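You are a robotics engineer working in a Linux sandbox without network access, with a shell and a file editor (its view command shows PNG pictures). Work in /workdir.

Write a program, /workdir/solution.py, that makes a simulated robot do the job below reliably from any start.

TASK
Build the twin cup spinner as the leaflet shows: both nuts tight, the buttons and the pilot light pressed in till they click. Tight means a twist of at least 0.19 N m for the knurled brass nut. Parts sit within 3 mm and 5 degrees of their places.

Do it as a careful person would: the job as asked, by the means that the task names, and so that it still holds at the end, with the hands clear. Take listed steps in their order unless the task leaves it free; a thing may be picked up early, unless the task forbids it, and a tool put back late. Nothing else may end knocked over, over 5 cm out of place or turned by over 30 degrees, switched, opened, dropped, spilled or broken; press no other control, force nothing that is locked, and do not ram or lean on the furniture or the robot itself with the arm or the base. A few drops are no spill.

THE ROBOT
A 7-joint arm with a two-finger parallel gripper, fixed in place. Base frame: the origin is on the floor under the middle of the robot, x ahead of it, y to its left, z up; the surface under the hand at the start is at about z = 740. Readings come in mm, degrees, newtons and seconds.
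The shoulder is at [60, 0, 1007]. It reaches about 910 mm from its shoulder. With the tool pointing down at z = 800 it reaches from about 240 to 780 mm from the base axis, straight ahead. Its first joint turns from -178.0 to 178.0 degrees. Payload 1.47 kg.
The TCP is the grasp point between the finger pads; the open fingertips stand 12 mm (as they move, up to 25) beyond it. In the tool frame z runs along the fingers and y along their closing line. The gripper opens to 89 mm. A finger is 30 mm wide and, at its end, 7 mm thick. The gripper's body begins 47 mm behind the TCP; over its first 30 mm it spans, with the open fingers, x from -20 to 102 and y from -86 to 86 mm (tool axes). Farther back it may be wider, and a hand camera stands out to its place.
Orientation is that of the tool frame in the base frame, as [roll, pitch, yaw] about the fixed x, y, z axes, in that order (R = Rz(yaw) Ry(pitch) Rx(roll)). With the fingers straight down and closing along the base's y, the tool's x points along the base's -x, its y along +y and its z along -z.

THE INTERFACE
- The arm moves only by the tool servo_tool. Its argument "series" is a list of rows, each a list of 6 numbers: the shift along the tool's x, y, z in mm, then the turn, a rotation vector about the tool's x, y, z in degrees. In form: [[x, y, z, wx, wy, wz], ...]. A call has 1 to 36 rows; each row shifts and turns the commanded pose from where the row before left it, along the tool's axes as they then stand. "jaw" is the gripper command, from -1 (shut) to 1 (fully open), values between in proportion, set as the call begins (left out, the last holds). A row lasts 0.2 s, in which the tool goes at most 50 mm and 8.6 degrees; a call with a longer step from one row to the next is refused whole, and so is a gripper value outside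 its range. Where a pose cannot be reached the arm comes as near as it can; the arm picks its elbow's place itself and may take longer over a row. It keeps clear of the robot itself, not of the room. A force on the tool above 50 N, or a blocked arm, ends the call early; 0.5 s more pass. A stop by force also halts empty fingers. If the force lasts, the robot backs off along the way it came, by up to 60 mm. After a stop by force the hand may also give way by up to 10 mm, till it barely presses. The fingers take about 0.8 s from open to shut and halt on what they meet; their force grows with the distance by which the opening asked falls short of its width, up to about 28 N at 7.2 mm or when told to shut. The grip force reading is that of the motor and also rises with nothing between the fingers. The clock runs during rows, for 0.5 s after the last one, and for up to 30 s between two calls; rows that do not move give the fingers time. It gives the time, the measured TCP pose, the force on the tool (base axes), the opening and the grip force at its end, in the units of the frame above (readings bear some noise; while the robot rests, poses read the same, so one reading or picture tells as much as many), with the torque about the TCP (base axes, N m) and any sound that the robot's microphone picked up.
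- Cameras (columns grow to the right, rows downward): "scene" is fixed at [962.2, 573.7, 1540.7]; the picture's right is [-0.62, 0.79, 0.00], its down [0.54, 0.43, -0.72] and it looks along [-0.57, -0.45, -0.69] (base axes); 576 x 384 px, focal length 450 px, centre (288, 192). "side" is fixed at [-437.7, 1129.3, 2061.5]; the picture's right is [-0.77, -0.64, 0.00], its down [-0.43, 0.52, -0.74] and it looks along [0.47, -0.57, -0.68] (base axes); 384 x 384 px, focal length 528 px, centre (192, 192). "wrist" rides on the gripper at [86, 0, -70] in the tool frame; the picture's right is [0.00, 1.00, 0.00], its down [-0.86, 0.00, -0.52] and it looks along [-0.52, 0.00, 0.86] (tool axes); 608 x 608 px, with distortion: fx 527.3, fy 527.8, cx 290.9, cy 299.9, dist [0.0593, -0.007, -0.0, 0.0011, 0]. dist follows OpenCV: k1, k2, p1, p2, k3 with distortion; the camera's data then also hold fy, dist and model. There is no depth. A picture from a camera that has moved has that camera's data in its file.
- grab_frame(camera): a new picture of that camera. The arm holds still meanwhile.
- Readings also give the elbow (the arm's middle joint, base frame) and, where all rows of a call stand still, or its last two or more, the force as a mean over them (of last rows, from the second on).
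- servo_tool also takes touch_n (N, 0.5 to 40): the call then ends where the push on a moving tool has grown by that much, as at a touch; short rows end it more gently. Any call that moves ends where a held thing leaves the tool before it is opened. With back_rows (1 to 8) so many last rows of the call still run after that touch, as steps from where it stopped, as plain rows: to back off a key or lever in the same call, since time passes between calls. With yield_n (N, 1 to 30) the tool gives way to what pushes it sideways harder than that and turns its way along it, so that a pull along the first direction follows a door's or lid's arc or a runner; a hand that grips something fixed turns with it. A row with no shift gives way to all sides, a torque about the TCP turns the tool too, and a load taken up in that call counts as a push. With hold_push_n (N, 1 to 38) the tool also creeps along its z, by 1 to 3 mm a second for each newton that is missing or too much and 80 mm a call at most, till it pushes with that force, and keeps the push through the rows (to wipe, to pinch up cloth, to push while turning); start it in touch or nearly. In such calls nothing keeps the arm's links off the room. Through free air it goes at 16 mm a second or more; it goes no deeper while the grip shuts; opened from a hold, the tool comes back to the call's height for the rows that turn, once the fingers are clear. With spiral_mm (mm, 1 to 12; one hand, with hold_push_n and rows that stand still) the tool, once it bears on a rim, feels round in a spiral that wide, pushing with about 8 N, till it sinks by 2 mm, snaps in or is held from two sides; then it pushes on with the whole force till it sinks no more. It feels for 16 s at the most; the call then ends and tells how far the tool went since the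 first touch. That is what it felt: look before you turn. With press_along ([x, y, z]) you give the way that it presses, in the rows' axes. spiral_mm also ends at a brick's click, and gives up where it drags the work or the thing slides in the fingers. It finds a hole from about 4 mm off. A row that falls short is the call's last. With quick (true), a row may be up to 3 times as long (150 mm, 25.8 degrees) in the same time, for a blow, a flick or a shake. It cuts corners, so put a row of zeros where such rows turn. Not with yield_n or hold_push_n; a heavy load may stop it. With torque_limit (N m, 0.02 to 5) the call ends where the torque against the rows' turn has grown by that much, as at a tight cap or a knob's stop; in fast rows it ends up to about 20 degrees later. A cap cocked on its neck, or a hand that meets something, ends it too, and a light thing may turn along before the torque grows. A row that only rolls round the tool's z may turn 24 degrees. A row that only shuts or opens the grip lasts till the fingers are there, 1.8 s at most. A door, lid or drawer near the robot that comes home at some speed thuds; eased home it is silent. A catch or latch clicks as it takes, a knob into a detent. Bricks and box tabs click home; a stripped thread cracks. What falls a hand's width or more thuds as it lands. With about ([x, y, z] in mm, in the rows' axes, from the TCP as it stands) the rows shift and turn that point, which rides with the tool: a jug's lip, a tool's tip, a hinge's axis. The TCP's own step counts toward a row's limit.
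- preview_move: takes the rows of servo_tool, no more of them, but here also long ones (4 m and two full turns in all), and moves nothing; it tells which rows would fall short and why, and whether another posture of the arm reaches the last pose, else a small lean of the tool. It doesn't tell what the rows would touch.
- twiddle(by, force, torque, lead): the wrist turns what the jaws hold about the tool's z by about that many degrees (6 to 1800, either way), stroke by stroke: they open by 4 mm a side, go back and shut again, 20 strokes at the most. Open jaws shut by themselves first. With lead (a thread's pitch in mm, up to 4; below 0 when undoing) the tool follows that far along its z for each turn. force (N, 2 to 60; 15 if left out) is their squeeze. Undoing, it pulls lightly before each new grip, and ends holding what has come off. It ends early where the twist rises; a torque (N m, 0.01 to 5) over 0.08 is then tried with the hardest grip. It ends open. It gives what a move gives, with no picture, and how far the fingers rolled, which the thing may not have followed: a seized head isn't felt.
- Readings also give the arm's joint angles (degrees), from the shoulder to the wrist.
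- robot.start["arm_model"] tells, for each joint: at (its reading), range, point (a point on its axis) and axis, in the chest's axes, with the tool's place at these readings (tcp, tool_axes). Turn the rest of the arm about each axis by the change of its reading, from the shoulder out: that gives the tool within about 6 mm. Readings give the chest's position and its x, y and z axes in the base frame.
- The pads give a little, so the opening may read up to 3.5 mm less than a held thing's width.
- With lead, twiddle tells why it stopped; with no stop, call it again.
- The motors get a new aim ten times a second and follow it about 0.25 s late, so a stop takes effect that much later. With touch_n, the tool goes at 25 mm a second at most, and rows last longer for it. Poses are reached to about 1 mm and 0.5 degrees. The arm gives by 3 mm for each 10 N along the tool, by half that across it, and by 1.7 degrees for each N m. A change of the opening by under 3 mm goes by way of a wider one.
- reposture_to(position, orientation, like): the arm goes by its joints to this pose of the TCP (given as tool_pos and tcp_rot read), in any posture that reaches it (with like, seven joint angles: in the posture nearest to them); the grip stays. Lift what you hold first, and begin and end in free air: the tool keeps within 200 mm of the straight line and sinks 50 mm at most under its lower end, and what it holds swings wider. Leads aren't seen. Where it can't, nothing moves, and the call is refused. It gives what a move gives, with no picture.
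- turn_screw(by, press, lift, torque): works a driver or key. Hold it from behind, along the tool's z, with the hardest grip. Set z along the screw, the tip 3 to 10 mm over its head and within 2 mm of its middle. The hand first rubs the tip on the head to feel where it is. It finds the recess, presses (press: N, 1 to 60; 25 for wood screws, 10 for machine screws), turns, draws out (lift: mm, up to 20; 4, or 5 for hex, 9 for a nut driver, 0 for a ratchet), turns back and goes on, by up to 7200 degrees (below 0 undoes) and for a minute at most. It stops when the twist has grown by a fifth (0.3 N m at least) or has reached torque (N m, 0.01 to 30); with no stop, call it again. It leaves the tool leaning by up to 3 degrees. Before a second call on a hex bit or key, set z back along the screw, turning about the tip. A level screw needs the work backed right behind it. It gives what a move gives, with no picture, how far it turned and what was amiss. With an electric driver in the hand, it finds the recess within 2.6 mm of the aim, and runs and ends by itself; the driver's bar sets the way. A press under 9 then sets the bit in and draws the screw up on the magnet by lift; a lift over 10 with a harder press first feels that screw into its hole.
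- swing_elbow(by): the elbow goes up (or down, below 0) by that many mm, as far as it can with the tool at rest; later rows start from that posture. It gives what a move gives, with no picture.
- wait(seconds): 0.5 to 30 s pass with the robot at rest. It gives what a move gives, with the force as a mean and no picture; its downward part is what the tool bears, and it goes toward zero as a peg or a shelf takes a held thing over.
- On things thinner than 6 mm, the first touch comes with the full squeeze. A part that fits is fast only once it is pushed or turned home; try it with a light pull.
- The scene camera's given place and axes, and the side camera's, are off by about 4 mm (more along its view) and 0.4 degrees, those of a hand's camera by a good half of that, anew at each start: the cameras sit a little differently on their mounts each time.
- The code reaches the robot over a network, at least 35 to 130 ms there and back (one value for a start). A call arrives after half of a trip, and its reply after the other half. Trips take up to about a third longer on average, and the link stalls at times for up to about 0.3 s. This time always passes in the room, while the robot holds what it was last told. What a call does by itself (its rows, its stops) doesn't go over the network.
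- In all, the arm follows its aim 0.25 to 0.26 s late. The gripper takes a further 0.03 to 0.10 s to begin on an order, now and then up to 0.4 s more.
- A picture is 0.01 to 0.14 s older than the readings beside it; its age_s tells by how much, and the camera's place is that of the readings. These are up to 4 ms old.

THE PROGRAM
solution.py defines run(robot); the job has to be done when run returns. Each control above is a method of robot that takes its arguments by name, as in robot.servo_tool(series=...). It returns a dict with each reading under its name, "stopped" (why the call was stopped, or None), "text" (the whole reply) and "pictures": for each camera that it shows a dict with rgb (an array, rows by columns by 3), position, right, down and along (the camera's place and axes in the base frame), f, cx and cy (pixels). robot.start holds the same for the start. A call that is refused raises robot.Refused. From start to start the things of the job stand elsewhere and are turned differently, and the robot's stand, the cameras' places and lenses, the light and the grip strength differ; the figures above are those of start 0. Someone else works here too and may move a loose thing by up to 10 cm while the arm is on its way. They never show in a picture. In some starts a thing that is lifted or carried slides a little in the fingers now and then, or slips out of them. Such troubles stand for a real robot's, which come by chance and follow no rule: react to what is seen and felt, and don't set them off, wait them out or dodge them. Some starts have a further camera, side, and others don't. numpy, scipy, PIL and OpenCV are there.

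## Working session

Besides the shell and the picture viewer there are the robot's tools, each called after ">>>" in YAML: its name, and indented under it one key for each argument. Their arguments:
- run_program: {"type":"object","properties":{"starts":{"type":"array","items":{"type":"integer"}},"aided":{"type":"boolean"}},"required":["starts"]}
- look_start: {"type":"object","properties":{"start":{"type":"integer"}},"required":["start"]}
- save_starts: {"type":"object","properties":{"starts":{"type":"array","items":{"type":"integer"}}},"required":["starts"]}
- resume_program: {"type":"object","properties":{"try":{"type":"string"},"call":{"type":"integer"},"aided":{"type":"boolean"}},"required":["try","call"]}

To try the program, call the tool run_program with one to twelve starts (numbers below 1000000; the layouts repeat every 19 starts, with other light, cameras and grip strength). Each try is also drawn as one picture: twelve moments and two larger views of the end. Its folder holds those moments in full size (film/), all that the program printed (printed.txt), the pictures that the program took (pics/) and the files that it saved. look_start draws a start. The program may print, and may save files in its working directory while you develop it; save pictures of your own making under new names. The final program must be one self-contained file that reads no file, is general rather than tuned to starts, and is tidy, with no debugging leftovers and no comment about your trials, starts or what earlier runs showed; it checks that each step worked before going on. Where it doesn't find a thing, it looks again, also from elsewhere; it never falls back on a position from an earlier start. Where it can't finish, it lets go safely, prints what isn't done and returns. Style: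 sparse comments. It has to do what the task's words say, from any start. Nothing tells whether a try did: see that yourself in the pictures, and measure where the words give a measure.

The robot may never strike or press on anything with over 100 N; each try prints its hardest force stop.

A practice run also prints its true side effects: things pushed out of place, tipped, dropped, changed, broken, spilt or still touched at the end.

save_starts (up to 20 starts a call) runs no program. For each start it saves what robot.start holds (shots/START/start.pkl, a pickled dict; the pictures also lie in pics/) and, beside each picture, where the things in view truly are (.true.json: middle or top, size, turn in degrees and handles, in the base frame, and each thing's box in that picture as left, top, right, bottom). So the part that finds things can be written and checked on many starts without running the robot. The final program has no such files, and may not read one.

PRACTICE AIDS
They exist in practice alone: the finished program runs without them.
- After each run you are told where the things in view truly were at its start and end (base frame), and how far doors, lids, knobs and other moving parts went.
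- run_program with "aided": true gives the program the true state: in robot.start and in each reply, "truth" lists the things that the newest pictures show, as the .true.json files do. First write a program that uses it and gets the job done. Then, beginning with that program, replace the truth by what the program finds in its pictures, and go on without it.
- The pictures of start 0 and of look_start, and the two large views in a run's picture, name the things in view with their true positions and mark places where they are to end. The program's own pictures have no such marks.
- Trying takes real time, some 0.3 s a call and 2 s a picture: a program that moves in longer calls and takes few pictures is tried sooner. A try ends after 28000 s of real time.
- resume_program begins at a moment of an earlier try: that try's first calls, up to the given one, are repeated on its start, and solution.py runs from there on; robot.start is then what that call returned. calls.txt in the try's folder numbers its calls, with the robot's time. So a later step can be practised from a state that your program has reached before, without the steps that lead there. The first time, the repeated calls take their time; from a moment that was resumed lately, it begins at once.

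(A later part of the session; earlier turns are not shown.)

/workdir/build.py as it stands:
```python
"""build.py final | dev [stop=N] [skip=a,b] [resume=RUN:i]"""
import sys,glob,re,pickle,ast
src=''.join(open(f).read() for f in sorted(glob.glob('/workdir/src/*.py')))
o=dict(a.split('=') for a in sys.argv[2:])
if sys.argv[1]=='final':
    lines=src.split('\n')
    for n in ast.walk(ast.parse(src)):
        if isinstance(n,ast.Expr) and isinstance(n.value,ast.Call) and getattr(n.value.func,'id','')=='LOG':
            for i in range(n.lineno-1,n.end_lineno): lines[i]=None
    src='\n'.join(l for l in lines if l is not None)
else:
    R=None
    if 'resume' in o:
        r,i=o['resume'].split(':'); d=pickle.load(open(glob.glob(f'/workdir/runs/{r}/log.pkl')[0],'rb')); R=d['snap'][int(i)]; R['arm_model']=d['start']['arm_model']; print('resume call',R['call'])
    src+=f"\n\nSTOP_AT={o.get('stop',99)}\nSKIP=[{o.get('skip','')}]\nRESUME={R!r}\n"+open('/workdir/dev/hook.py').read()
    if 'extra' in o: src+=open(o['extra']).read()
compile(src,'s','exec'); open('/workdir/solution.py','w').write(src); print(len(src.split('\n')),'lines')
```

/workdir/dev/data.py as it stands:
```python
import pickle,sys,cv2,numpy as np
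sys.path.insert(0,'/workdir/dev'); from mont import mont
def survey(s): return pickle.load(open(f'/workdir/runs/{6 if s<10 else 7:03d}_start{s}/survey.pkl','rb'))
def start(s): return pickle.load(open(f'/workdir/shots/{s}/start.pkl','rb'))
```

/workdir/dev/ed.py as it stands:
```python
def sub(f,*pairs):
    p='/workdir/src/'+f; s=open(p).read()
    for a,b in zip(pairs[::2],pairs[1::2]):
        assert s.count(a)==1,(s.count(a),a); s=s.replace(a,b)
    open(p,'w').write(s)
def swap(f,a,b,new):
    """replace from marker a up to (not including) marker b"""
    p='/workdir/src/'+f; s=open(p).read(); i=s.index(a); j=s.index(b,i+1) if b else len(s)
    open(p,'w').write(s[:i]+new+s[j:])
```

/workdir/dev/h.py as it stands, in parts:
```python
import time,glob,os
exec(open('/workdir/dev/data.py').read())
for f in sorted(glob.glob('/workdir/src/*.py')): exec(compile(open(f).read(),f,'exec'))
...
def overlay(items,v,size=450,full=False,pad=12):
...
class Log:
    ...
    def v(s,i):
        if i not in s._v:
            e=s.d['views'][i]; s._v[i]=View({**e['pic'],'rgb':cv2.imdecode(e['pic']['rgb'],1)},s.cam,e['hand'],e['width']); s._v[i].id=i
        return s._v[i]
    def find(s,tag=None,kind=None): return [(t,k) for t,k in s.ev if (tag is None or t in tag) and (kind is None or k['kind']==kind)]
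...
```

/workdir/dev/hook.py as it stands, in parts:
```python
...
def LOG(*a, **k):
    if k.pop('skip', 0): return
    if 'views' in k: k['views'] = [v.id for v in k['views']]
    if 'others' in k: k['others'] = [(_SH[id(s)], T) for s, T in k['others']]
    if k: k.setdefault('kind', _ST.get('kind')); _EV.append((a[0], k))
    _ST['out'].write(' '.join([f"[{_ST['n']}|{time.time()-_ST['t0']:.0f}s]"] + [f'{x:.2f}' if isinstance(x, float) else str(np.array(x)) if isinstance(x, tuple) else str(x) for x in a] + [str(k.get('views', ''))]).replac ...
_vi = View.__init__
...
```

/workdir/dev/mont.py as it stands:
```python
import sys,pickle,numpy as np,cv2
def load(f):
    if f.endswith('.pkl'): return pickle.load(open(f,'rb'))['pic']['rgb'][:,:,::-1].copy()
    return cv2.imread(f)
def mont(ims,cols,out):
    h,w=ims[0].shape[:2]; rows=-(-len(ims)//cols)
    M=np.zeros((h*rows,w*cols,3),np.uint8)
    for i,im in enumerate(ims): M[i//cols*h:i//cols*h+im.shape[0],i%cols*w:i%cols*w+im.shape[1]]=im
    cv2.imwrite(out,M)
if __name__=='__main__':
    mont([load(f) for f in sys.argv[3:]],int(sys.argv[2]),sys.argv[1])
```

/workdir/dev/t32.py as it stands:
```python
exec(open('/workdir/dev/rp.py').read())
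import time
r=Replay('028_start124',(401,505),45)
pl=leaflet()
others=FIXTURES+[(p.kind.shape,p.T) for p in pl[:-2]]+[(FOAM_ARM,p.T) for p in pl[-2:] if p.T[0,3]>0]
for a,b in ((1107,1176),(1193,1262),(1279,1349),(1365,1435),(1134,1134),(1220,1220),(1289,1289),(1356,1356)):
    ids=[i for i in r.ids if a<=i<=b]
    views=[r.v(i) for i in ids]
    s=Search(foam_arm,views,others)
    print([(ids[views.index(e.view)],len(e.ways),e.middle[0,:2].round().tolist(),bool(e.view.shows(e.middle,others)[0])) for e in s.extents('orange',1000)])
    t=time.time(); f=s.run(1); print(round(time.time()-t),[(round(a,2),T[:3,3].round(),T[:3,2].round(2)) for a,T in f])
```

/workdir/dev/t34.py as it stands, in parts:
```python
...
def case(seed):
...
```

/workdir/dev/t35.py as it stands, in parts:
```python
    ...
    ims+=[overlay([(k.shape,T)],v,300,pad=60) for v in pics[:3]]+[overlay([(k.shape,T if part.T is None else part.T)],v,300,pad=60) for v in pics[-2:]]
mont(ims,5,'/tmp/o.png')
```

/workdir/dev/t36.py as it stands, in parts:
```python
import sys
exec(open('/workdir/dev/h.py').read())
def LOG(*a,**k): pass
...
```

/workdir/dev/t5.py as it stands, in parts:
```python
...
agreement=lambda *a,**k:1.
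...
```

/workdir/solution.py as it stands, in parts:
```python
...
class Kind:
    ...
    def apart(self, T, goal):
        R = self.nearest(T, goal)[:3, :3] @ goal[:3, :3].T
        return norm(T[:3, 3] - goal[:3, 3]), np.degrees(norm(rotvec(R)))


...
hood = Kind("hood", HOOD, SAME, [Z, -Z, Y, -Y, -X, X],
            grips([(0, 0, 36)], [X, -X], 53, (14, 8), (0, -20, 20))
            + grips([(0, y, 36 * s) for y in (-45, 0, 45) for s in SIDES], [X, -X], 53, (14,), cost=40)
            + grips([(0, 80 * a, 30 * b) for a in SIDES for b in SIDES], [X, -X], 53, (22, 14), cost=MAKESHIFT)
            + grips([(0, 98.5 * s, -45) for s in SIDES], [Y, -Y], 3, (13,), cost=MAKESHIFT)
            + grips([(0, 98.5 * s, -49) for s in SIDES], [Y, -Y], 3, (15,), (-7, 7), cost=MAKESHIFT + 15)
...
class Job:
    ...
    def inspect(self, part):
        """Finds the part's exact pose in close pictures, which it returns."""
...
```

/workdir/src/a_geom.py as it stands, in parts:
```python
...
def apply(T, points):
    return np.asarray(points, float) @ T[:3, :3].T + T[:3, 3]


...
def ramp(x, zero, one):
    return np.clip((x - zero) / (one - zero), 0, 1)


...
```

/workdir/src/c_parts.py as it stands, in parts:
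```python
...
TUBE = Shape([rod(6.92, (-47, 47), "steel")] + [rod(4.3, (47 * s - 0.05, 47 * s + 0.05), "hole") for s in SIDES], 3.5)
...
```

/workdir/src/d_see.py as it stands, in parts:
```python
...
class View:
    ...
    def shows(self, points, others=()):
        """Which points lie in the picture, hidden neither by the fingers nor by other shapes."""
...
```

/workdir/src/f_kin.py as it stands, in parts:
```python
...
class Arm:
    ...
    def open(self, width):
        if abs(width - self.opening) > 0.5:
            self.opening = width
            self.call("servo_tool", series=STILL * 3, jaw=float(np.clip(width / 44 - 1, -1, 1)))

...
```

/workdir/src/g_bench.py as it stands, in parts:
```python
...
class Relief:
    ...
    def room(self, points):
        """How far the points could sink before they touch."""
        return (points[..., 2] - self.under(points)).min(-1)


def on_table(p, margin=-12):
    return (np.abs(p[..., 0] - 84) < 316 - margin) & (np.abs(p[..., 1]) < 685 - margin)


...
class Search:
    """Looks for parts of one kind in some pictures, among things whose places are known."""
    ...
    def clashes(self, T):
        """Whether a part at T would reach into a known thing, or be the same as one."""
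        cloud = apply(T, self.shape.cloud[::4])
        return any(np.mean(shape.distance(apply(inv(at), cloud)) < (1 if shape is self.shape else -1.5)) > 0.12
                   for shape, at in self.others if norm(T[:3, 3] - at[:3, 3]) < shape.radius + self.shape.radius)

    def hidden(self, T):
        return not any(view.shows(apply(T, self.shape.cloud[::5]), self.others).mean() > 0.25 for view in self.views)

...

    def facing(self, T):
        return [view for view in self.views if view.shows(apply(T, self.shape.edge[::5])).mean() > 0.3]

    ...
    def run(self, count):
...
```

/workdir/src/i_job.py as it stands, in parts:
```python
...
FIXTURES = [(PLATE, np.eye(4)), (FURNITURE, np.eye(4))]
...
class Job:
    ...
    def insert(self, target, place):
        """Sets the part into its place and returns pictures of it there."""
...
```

```bash
cd /workdir && export OMP_NUM_THREADS=1 OPENBLAS_NUM_THREADS=1; cat > dev/t37.py <<'E'
import sys
exec(open('/workdir/dev/h.py').read())
sys.path.insert(0,'/workdir/dev')
from mont import mont
def LOG(*a,**k): pass
K={k.name:k for k in (motor,tube,hood,nut,button,pilot,post,roller,pan,foam_arm)}
ims=[]
for d in sys.argv[1:]:
    L=Log(d); t,k=L.find(('inspect',))[0]
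    oth=[(globals()[n],T) for n,T in k['others']]+[(K[k['kind']].shape,k['T'])]
    vs=[L.v(i) for i in range(21)]; s=Search(tube,vs,FIXTURES+[o for o in oth if o[0] is not TUBE])
    for a,T in s.run(3):
        vis=[v.shows(apply(T,TUBE.cloud[::5]),s.others).mean() for v in vs]
        print(d,round(a,2),T[:3,3].round(),np.sort(vis)[::-1][:5])
        if T[2,3]<40: ims+=[overlay([(TUBE,T)],vs[i],240,pad=40) for i in np.argsort(vis)[::-1][:3]]
mont(ims,6,'/tmp/o.png')
E
python3 dev/t37.py 023_start69 022_start68
```

```text
023_start69 0.76 [-80. 320.  47.] [1. 1. 1. 1. 1.]
023_start69 0.75 [-80. 380.  47.] [1.   1.   1.   1.   0.54]
023_start69 0.69 [-32. 217.   3.] [0.35 0.35 0.35 0.2  0.17]
023_start69 0.43 [-98. 108.   4.] [0.67 0.67 0.63 0.63 0.61]
022_start68 0.84 [-80. 320.  46.] [1. 1. 1. 1. 1.]
022_start68 0.83 [-80. 380.  46.] [0.98 0.98 0.96 0.96 0.96]
022_start68 0.6 [-43. 198.   2.] [0.37 0.28 0.28 0.22 0.17]
022_start68 0.57 [ 63. 238.  11.] [0.33 0.17 0.15 0.15 0.11]
```

View /tmp/o.png

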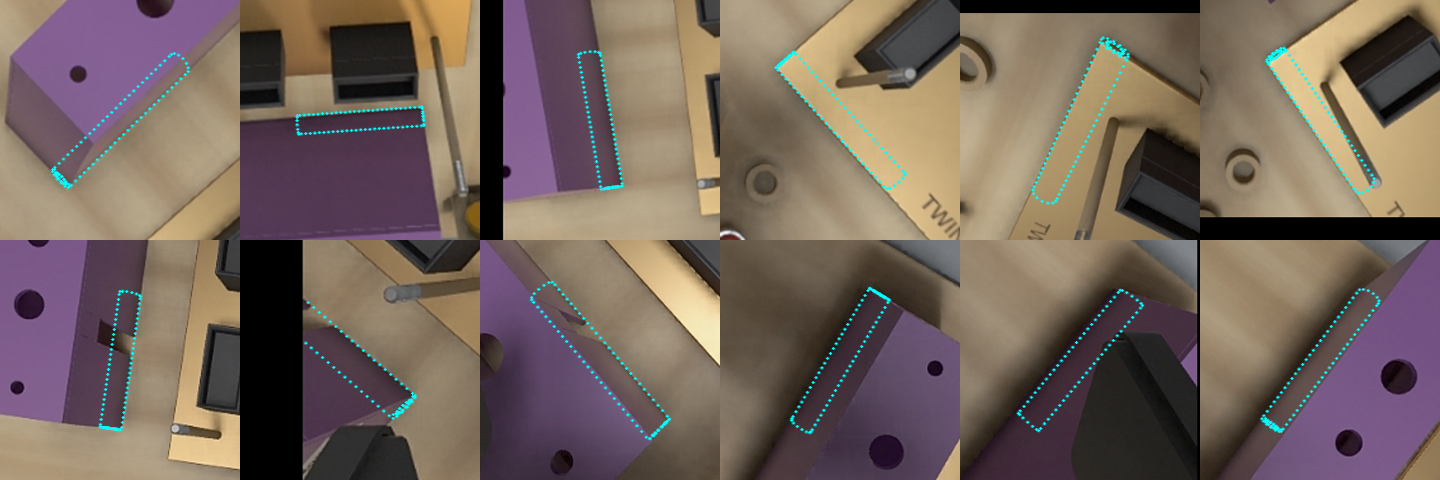

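```bash
cd /workdir && export OMP_NUM_THREADS=1 OPENBLAS_NUM_THREADS=1; python3 - <<'E'
exec(open('dev/ed.py').read())
swap('g_bench.py','    def hidden(self, T):','    def facing(self, T):','''    def unhidden(self, T, views):
        """The largest share of a part at T that the known things leave in sight."""
        cloud = apply(T, self.shape.cloud[::5])
        return max((view.shows(cloud, self.others).sum() / max(1, view.shows(cloud).sum()) for view in views), default=0)

    def rating(self, T):
        if not on_table(T[:3, 3]) or self.clashes(T):
            return 0.0
        floating, views = max(0, self.support.room(apply(T, self.shape.cloud)) - 2), self.facing(T)
        trust = ramp(self.unhidden(T, views), 0.1, 0.75) / (1 + (floating / 12) ** 2) * (1 if views[1:] else 0.75)
        return trust * agreement(self.shape, T, views, self.others)

''')
E
(python3 dev/t37.py 023_start69 022_start68 > /tmp/a.txt 2>&1; python3 dev/t32.py | grep -v '^\[' >> /tmp/a.txt ) & timeout 500 python3 dev/t34.py x 21 49 59 69 79 89 99 109 119 129 139 47 57 67 48 58 46 56 > /tmp/b.txt 2>&1; wait; cat /tmp/a.txt /tmp/b.txt | sed 's/np.float64//g' | cut -c1-160
```

```text
023_start69 0.76 [-80. 320.  47.] [1. 1. 1. 1. 1.]
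023_start69 0.75 [-80. 380.  47.] [1.   1.   1.   1.   0.54]
023_start69 0.42 [-98. 108.   4.] [0.67 0.67 0.63 0.63 0.61]
023_start69 0.3 [  13. -253.   40.] [0.7  0.7  0.67 0.65 0.52]
022_start68 0.84 [-80. 320.  46.] [1. 1. 1. 1. 1.]
022_start68 0.83 [-80. 380.  46.] [0.98 0.98 0.96 0.96 0.96]
022_start68 0.4 [-186.  341.    5.] [0.83 0.83 0.83 0.83 0.67]
022_start68 0.39 [308. 230.  14.] [0.98 0.   0.   0.   0.  ]
4 [((0.49), array([  95., -191.,   28.]), array([ 0.15, -0.92,  0.35]))]
7 [((0.59), array([  96., -186.,   40.]), array([ 0.15, -0.95,  0.28]))]
9 [((0.66), array([  96., -186.,   40.]), array([ 0.15, -0.95,  0.28])), ((0.15), array([ 107., -221.,   10.]), array([ 0.1 , -0.91,  0.4 ]))]
7 [((0.6), array([  96., -186.,   40.]), array([ 0.15, -0.95,  0.28]))]
3 [((0.47), array([  95., -191.,   26.]), array([ 0.15, -0.92,  0.36]))]
3 [((0.47), array([  96., -186.,   38.]), array([ 0.15, -0.96,  0.25])), ((0.1), array([60., 48., 28.]), array([-0.99, -0.16,  0.01]))]
3 [((0.43), array([ 107., -224.,    8.]), array([ 0.11, -0.91,  0.41]))]
1 [((0.18), array([ 103., -343.,   74.]), array([ 0.27,  0.81, -0.52]))]
   21 L5 spacer tube [-75 117  41] aslant 39 up 50 ['err 0.0 0'] 6 pics 13s
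   49 L0 foam arm [ -10 -102   32] aslant 12 up 93 ['err 0.0 1'] 6 pics 12s
   59 L14 foam arm [ -9 -21  54] aslant 21 up 103 ['err 0.1 1'] 6 pics 12s
   69 L1 foam arm [  85 -120   36] aslant 21 up 73 ['err 0.1 1'] 7 pics 9s
   79 L2 foam arm [  11 -233   49] aslant 29 up 83 ['err 0.0 0'] 9 pics 14s
   89 L16 foam arm [-6 -8 32] aslant 14 up 86 ['err 0.1 0'] 7 pics 11s
   99 L18 foam arm [-19 -59  51] aslant 17 up 104 ['err 0.0 0'] 6 pics 9s
   109 L10 foam arm [-41 -35  60] aslant 17 up 107 ['err 0.1 0'] 6 pics 11s
   119 L8 foam arm [-43 -44  58] aslant 27 up 104 ['err 0.1 0'] 6 pics 11s
   129 L10 foam arm [-74 -24  52] aslant 27 up 102 ['err 0.1 0'] 9 pics 19s
   139 L8 foam arm [-13 -99  59] aslant 23 up 112 ['err 0.0 0'] 6 pics 7s
   47 L1 roller [-106 -109   13] aslant 18 up 108 ['err 0.0 2'] 6 pics 6s
** 57 L1 roller [-47 -14  65] aslant 1 up 178 ['a roller was not found', 'a roller was not found'] 100 pics 148s
   67 L14 roller [ -62 -134   13] aslant 14 up 104 ['err 0.4 1'] 6 pics 6s
   48 L2 drip pan [ -61 -175   18] aslant 22 up 22 ['err 0.3 0'] 6 pics 5s
   58 L9 drip pan [-106 -124   13] aslant 11 up 11 ['err 0.5 2'] 6 pics 6s
   46 L9 roller post [-76   6  19] aslant 23 up 89 ['err 0.0 0'] 6 pics 8s
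   56 L6 roller post [-114  -28   10] aslant 9 up 80 ['err 0.0 0'] 6 pics 6s
```

```bash
cd /workdir && python3 build.py final && cp solution.py dev/final_029.py && cp -r src dev/src_bak_029 && grep -nE 'LOG|SHOW|TEXT|_ST\b|pickle' solution.py; awk 'length>132' solution.py; diff dev/final_028.py solution.py | grep '^[<>]' | cut -c1-150 | head -120; export OMP_NUM_THREADS=1 OPENBLAS_NUM_THREADS=1; python3 - <<'E'
# hood hull search still works as before
import sys; sys.argv=['x']
exec(open('/workdir/dev/t34.py').read())
job,part,T,pics,s=case(22); job.inspect(part); print(hood.apart(part.T,T))
E
```

```text
2064 lines
> Extent = collections.namedtuple("Extent", "view rim ways middle")
> 
> 
<     def by_hull(self, stuff):
<         """Fits the part's box, however it leans, to how far its colour reaches toward each side of the pictures."""
<         ways, cloud, extents = np.array(SPIN)[:, :2, 0], self.shape.cloud, []
<         corners = list(itertools.product(*zip(cloud.min(0), cloud.max(0))))
>     def leaning(self, view, T):
>         """Poses of a rod that look much like T, but slid along and propped up at one end."""
>         ray, axis = unit(T[:3, 3] - view.eye), T[:3, 2]
>         return [self.landed(pose(T[:3, 3] + slide * axis, turn(np.cross(ray, axis), tip) @ T[:3, :3]), ray)
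>                 for slide in range(-20, 21, 10) for tip in range(-60, 61, 12)]
> 
>     def extents(self, stuff, least):
>         """How far each large patch of a colour reaches toward the sides that are free in its picture."""
>         ways = np.array(SPIN)[:, :2, 0]
<             for k in np.flatnonzero(stats[1:, 4] > 5000) + 1:
>             for k in np.flatnonzero(stats[1:, 4] > least) + 1:
<                 extents.append((view, rim[free], ways[free], 2 * middles[k]))
>                 yield Extent(view, rim[free], ways[free], view.at_height(2 * middles[k], 60))
>     def by_hull(self, hull, extents, count):
>         """Fits the hull of the part's coloured piece, however it leans, to extents, and tries out the best fits."""
<             return np.concatenate([(view.project(apply(small_pose(d), corners)) @ ways.T).max(0) - (rim * ways).sum(1)
<                                    for view, rim, ways, _ in extents])
>             points = apply(small_pose(d) @ centred, hull)
>             return np.concatenate([(view.project(points) @ ways.T).max(0) - (rim * ways).sum(1) for view, rim, ways, _ in extents])
> 
>         centred = pose(-np.mean(hull, 0))
<             fits = [least_squares(miss, np.r_[view.at_height(middle, 60)[0], spin], x_scale=np.repeat([50, 1], 3),
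<                                   loss="soft_l1", max_nfev=40) for spin in Rotation.random(40, 0).as_rotvec()]
<             self.try_out(view, [small_pose(d) @ pose(R=R) for d in best([(-found.cost, found.x) for found in fits], 8)
>             fits = [least_squares(miss, np.r_[middle[0], spin], x_scale=np.repeat([50, 1], 3), loss="soft_l1", max_nfev=40)
>                     for spin in Rotation.random(40, 0).as_rotvec()]
>             self.try_out(view, [small_pose(d) @ centred @ pose(R=R) for d in best([(-found.cost, found.x) for found in fits], count)
>     def unhidden(self, T, views):
>         """The largest share of a part at T that the known things leave in sight."""
>         cloud = apply(T, self.shape.cloud[::5])
>         return max((view.shows(cloud, self.others).sum() / max(1, view.shows(cloud).sum()) for view in views), default=0)
> 
<         return agreement(self.shape, T, views, self.others) / (1 + (floating / 12) ** 2) * (1 if views[1:] else 0.75)
>         trust = ramp(self.unhidden(T, views), 0.1, 0.75) / (1 + (floating / 12) ** 2) * (1 if views[1:] else 0.75)
>         return trust * agreement(self.shape, T, views, self.others)
>         steep = [view for view in self.views if angle(view.T[:3, 2], -Z) < 28]
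<                 for view in (view for view in self.views if angle(view.T[:3, 2], -Z) < 28):
>                 for view in steep:
>         for view in steep if self.kind is tube else ():
>             if len(self.distinct(0.45)) < count:
>                 self.try_out(view, [T for flat in self.by_top(view, X) for T in self.leaning(view, flat)], 5)
<             self.by_hull("purple")
>             corners = list(itertools.product(*zip(HOOD.cloud.min(0), HOOD.cloud.max(0))))
>             self.by_hull(corners, list(self.extents("purple", 5000)), 8)
>         for extent in self.extents("orange", 1000) if self.kind is foam_arm else ():
>             if len(self.distinct(0.45)) < count and len(extent.ways) > 15 and extent.view.shows(extent.middle, self.others)[0]:
>                 self.by_hull(FOAM_ARM.edge[FOAM_ARM.stuff[FOAM_ARM.edge_of] == "orange"], [extent], 40)
<         self.kind, self.T, self.near = kind, None, None
>         self.kind, self.T, self.near, self.sweeps = kind, None, None, 0
<     def sweep(self):
<         overhead = self.overhead()
<         return [self.look(overhead, (x, y, 0), (340, 380), (10, 22)) for x, y in SURVEY + OUTSKIRTS]
>     def sweep(self, again=0):
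>         """Pictures of the whole table, aimed a little differently each time."""
>         overhead, aside = self.overhead(), 40 * min(again, 1) * turn(Z, 137 * again) @ X
>         return [self.look(overhead, aside + (x, y, 0), (340, 380), (10, 22)) for x, y in SURVEY + OUTSKIRTS]
<             self.spot(views + self.sweep(), 0.18)
>             self.spot(views + self.sweep(part.sweeps), 0.1 if part.sweeps else 0.18)
>             part.sweeps += 1
(np.float64(0.01820823306403959), np.float64(0.021122727175644288))
```

```bash
cd /workdir && cat > dev/ends.py <<'E'
import sys,glob,cv2,numpy as np
sys.path.insert(0,'/workdir/dev')
from mont import mont
ims=[]
for d in sorted(glob.glob(f'/workdir/runs/{sys.argv[1]}_*')):
    pics=sorted(glob.glob(d+'/pics/*_wrist.png'),key=lambda f:int(f.split('/')[-1].split('_')[0]))[-4:]
    def score(f):
        a=cv2.imread(f).astype(int); b,g,r=a.transpose(2,0,1); return ((r>1.4*g)&(b>1.4*g)&(b>r)).sum()+30*((g>1.6*r)&(g>60)).sum()
    im=cv2.resize(cv2.imread(max(pics,key=score)),(380,380),interpolation=cv2.INTER_AREA)
    s=d.split('_')[-1]; cv2.putText(im,s,(3,14),0,0.5,(0,0,0),3); cv2.putText(im,s,(3,14),0,0.5,(0,255,255),1); ims.append(im)
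mont(ims,4,'/tmp/ends.png')
E
python3 dev/ends.py 028
```

```text
(no output)
```

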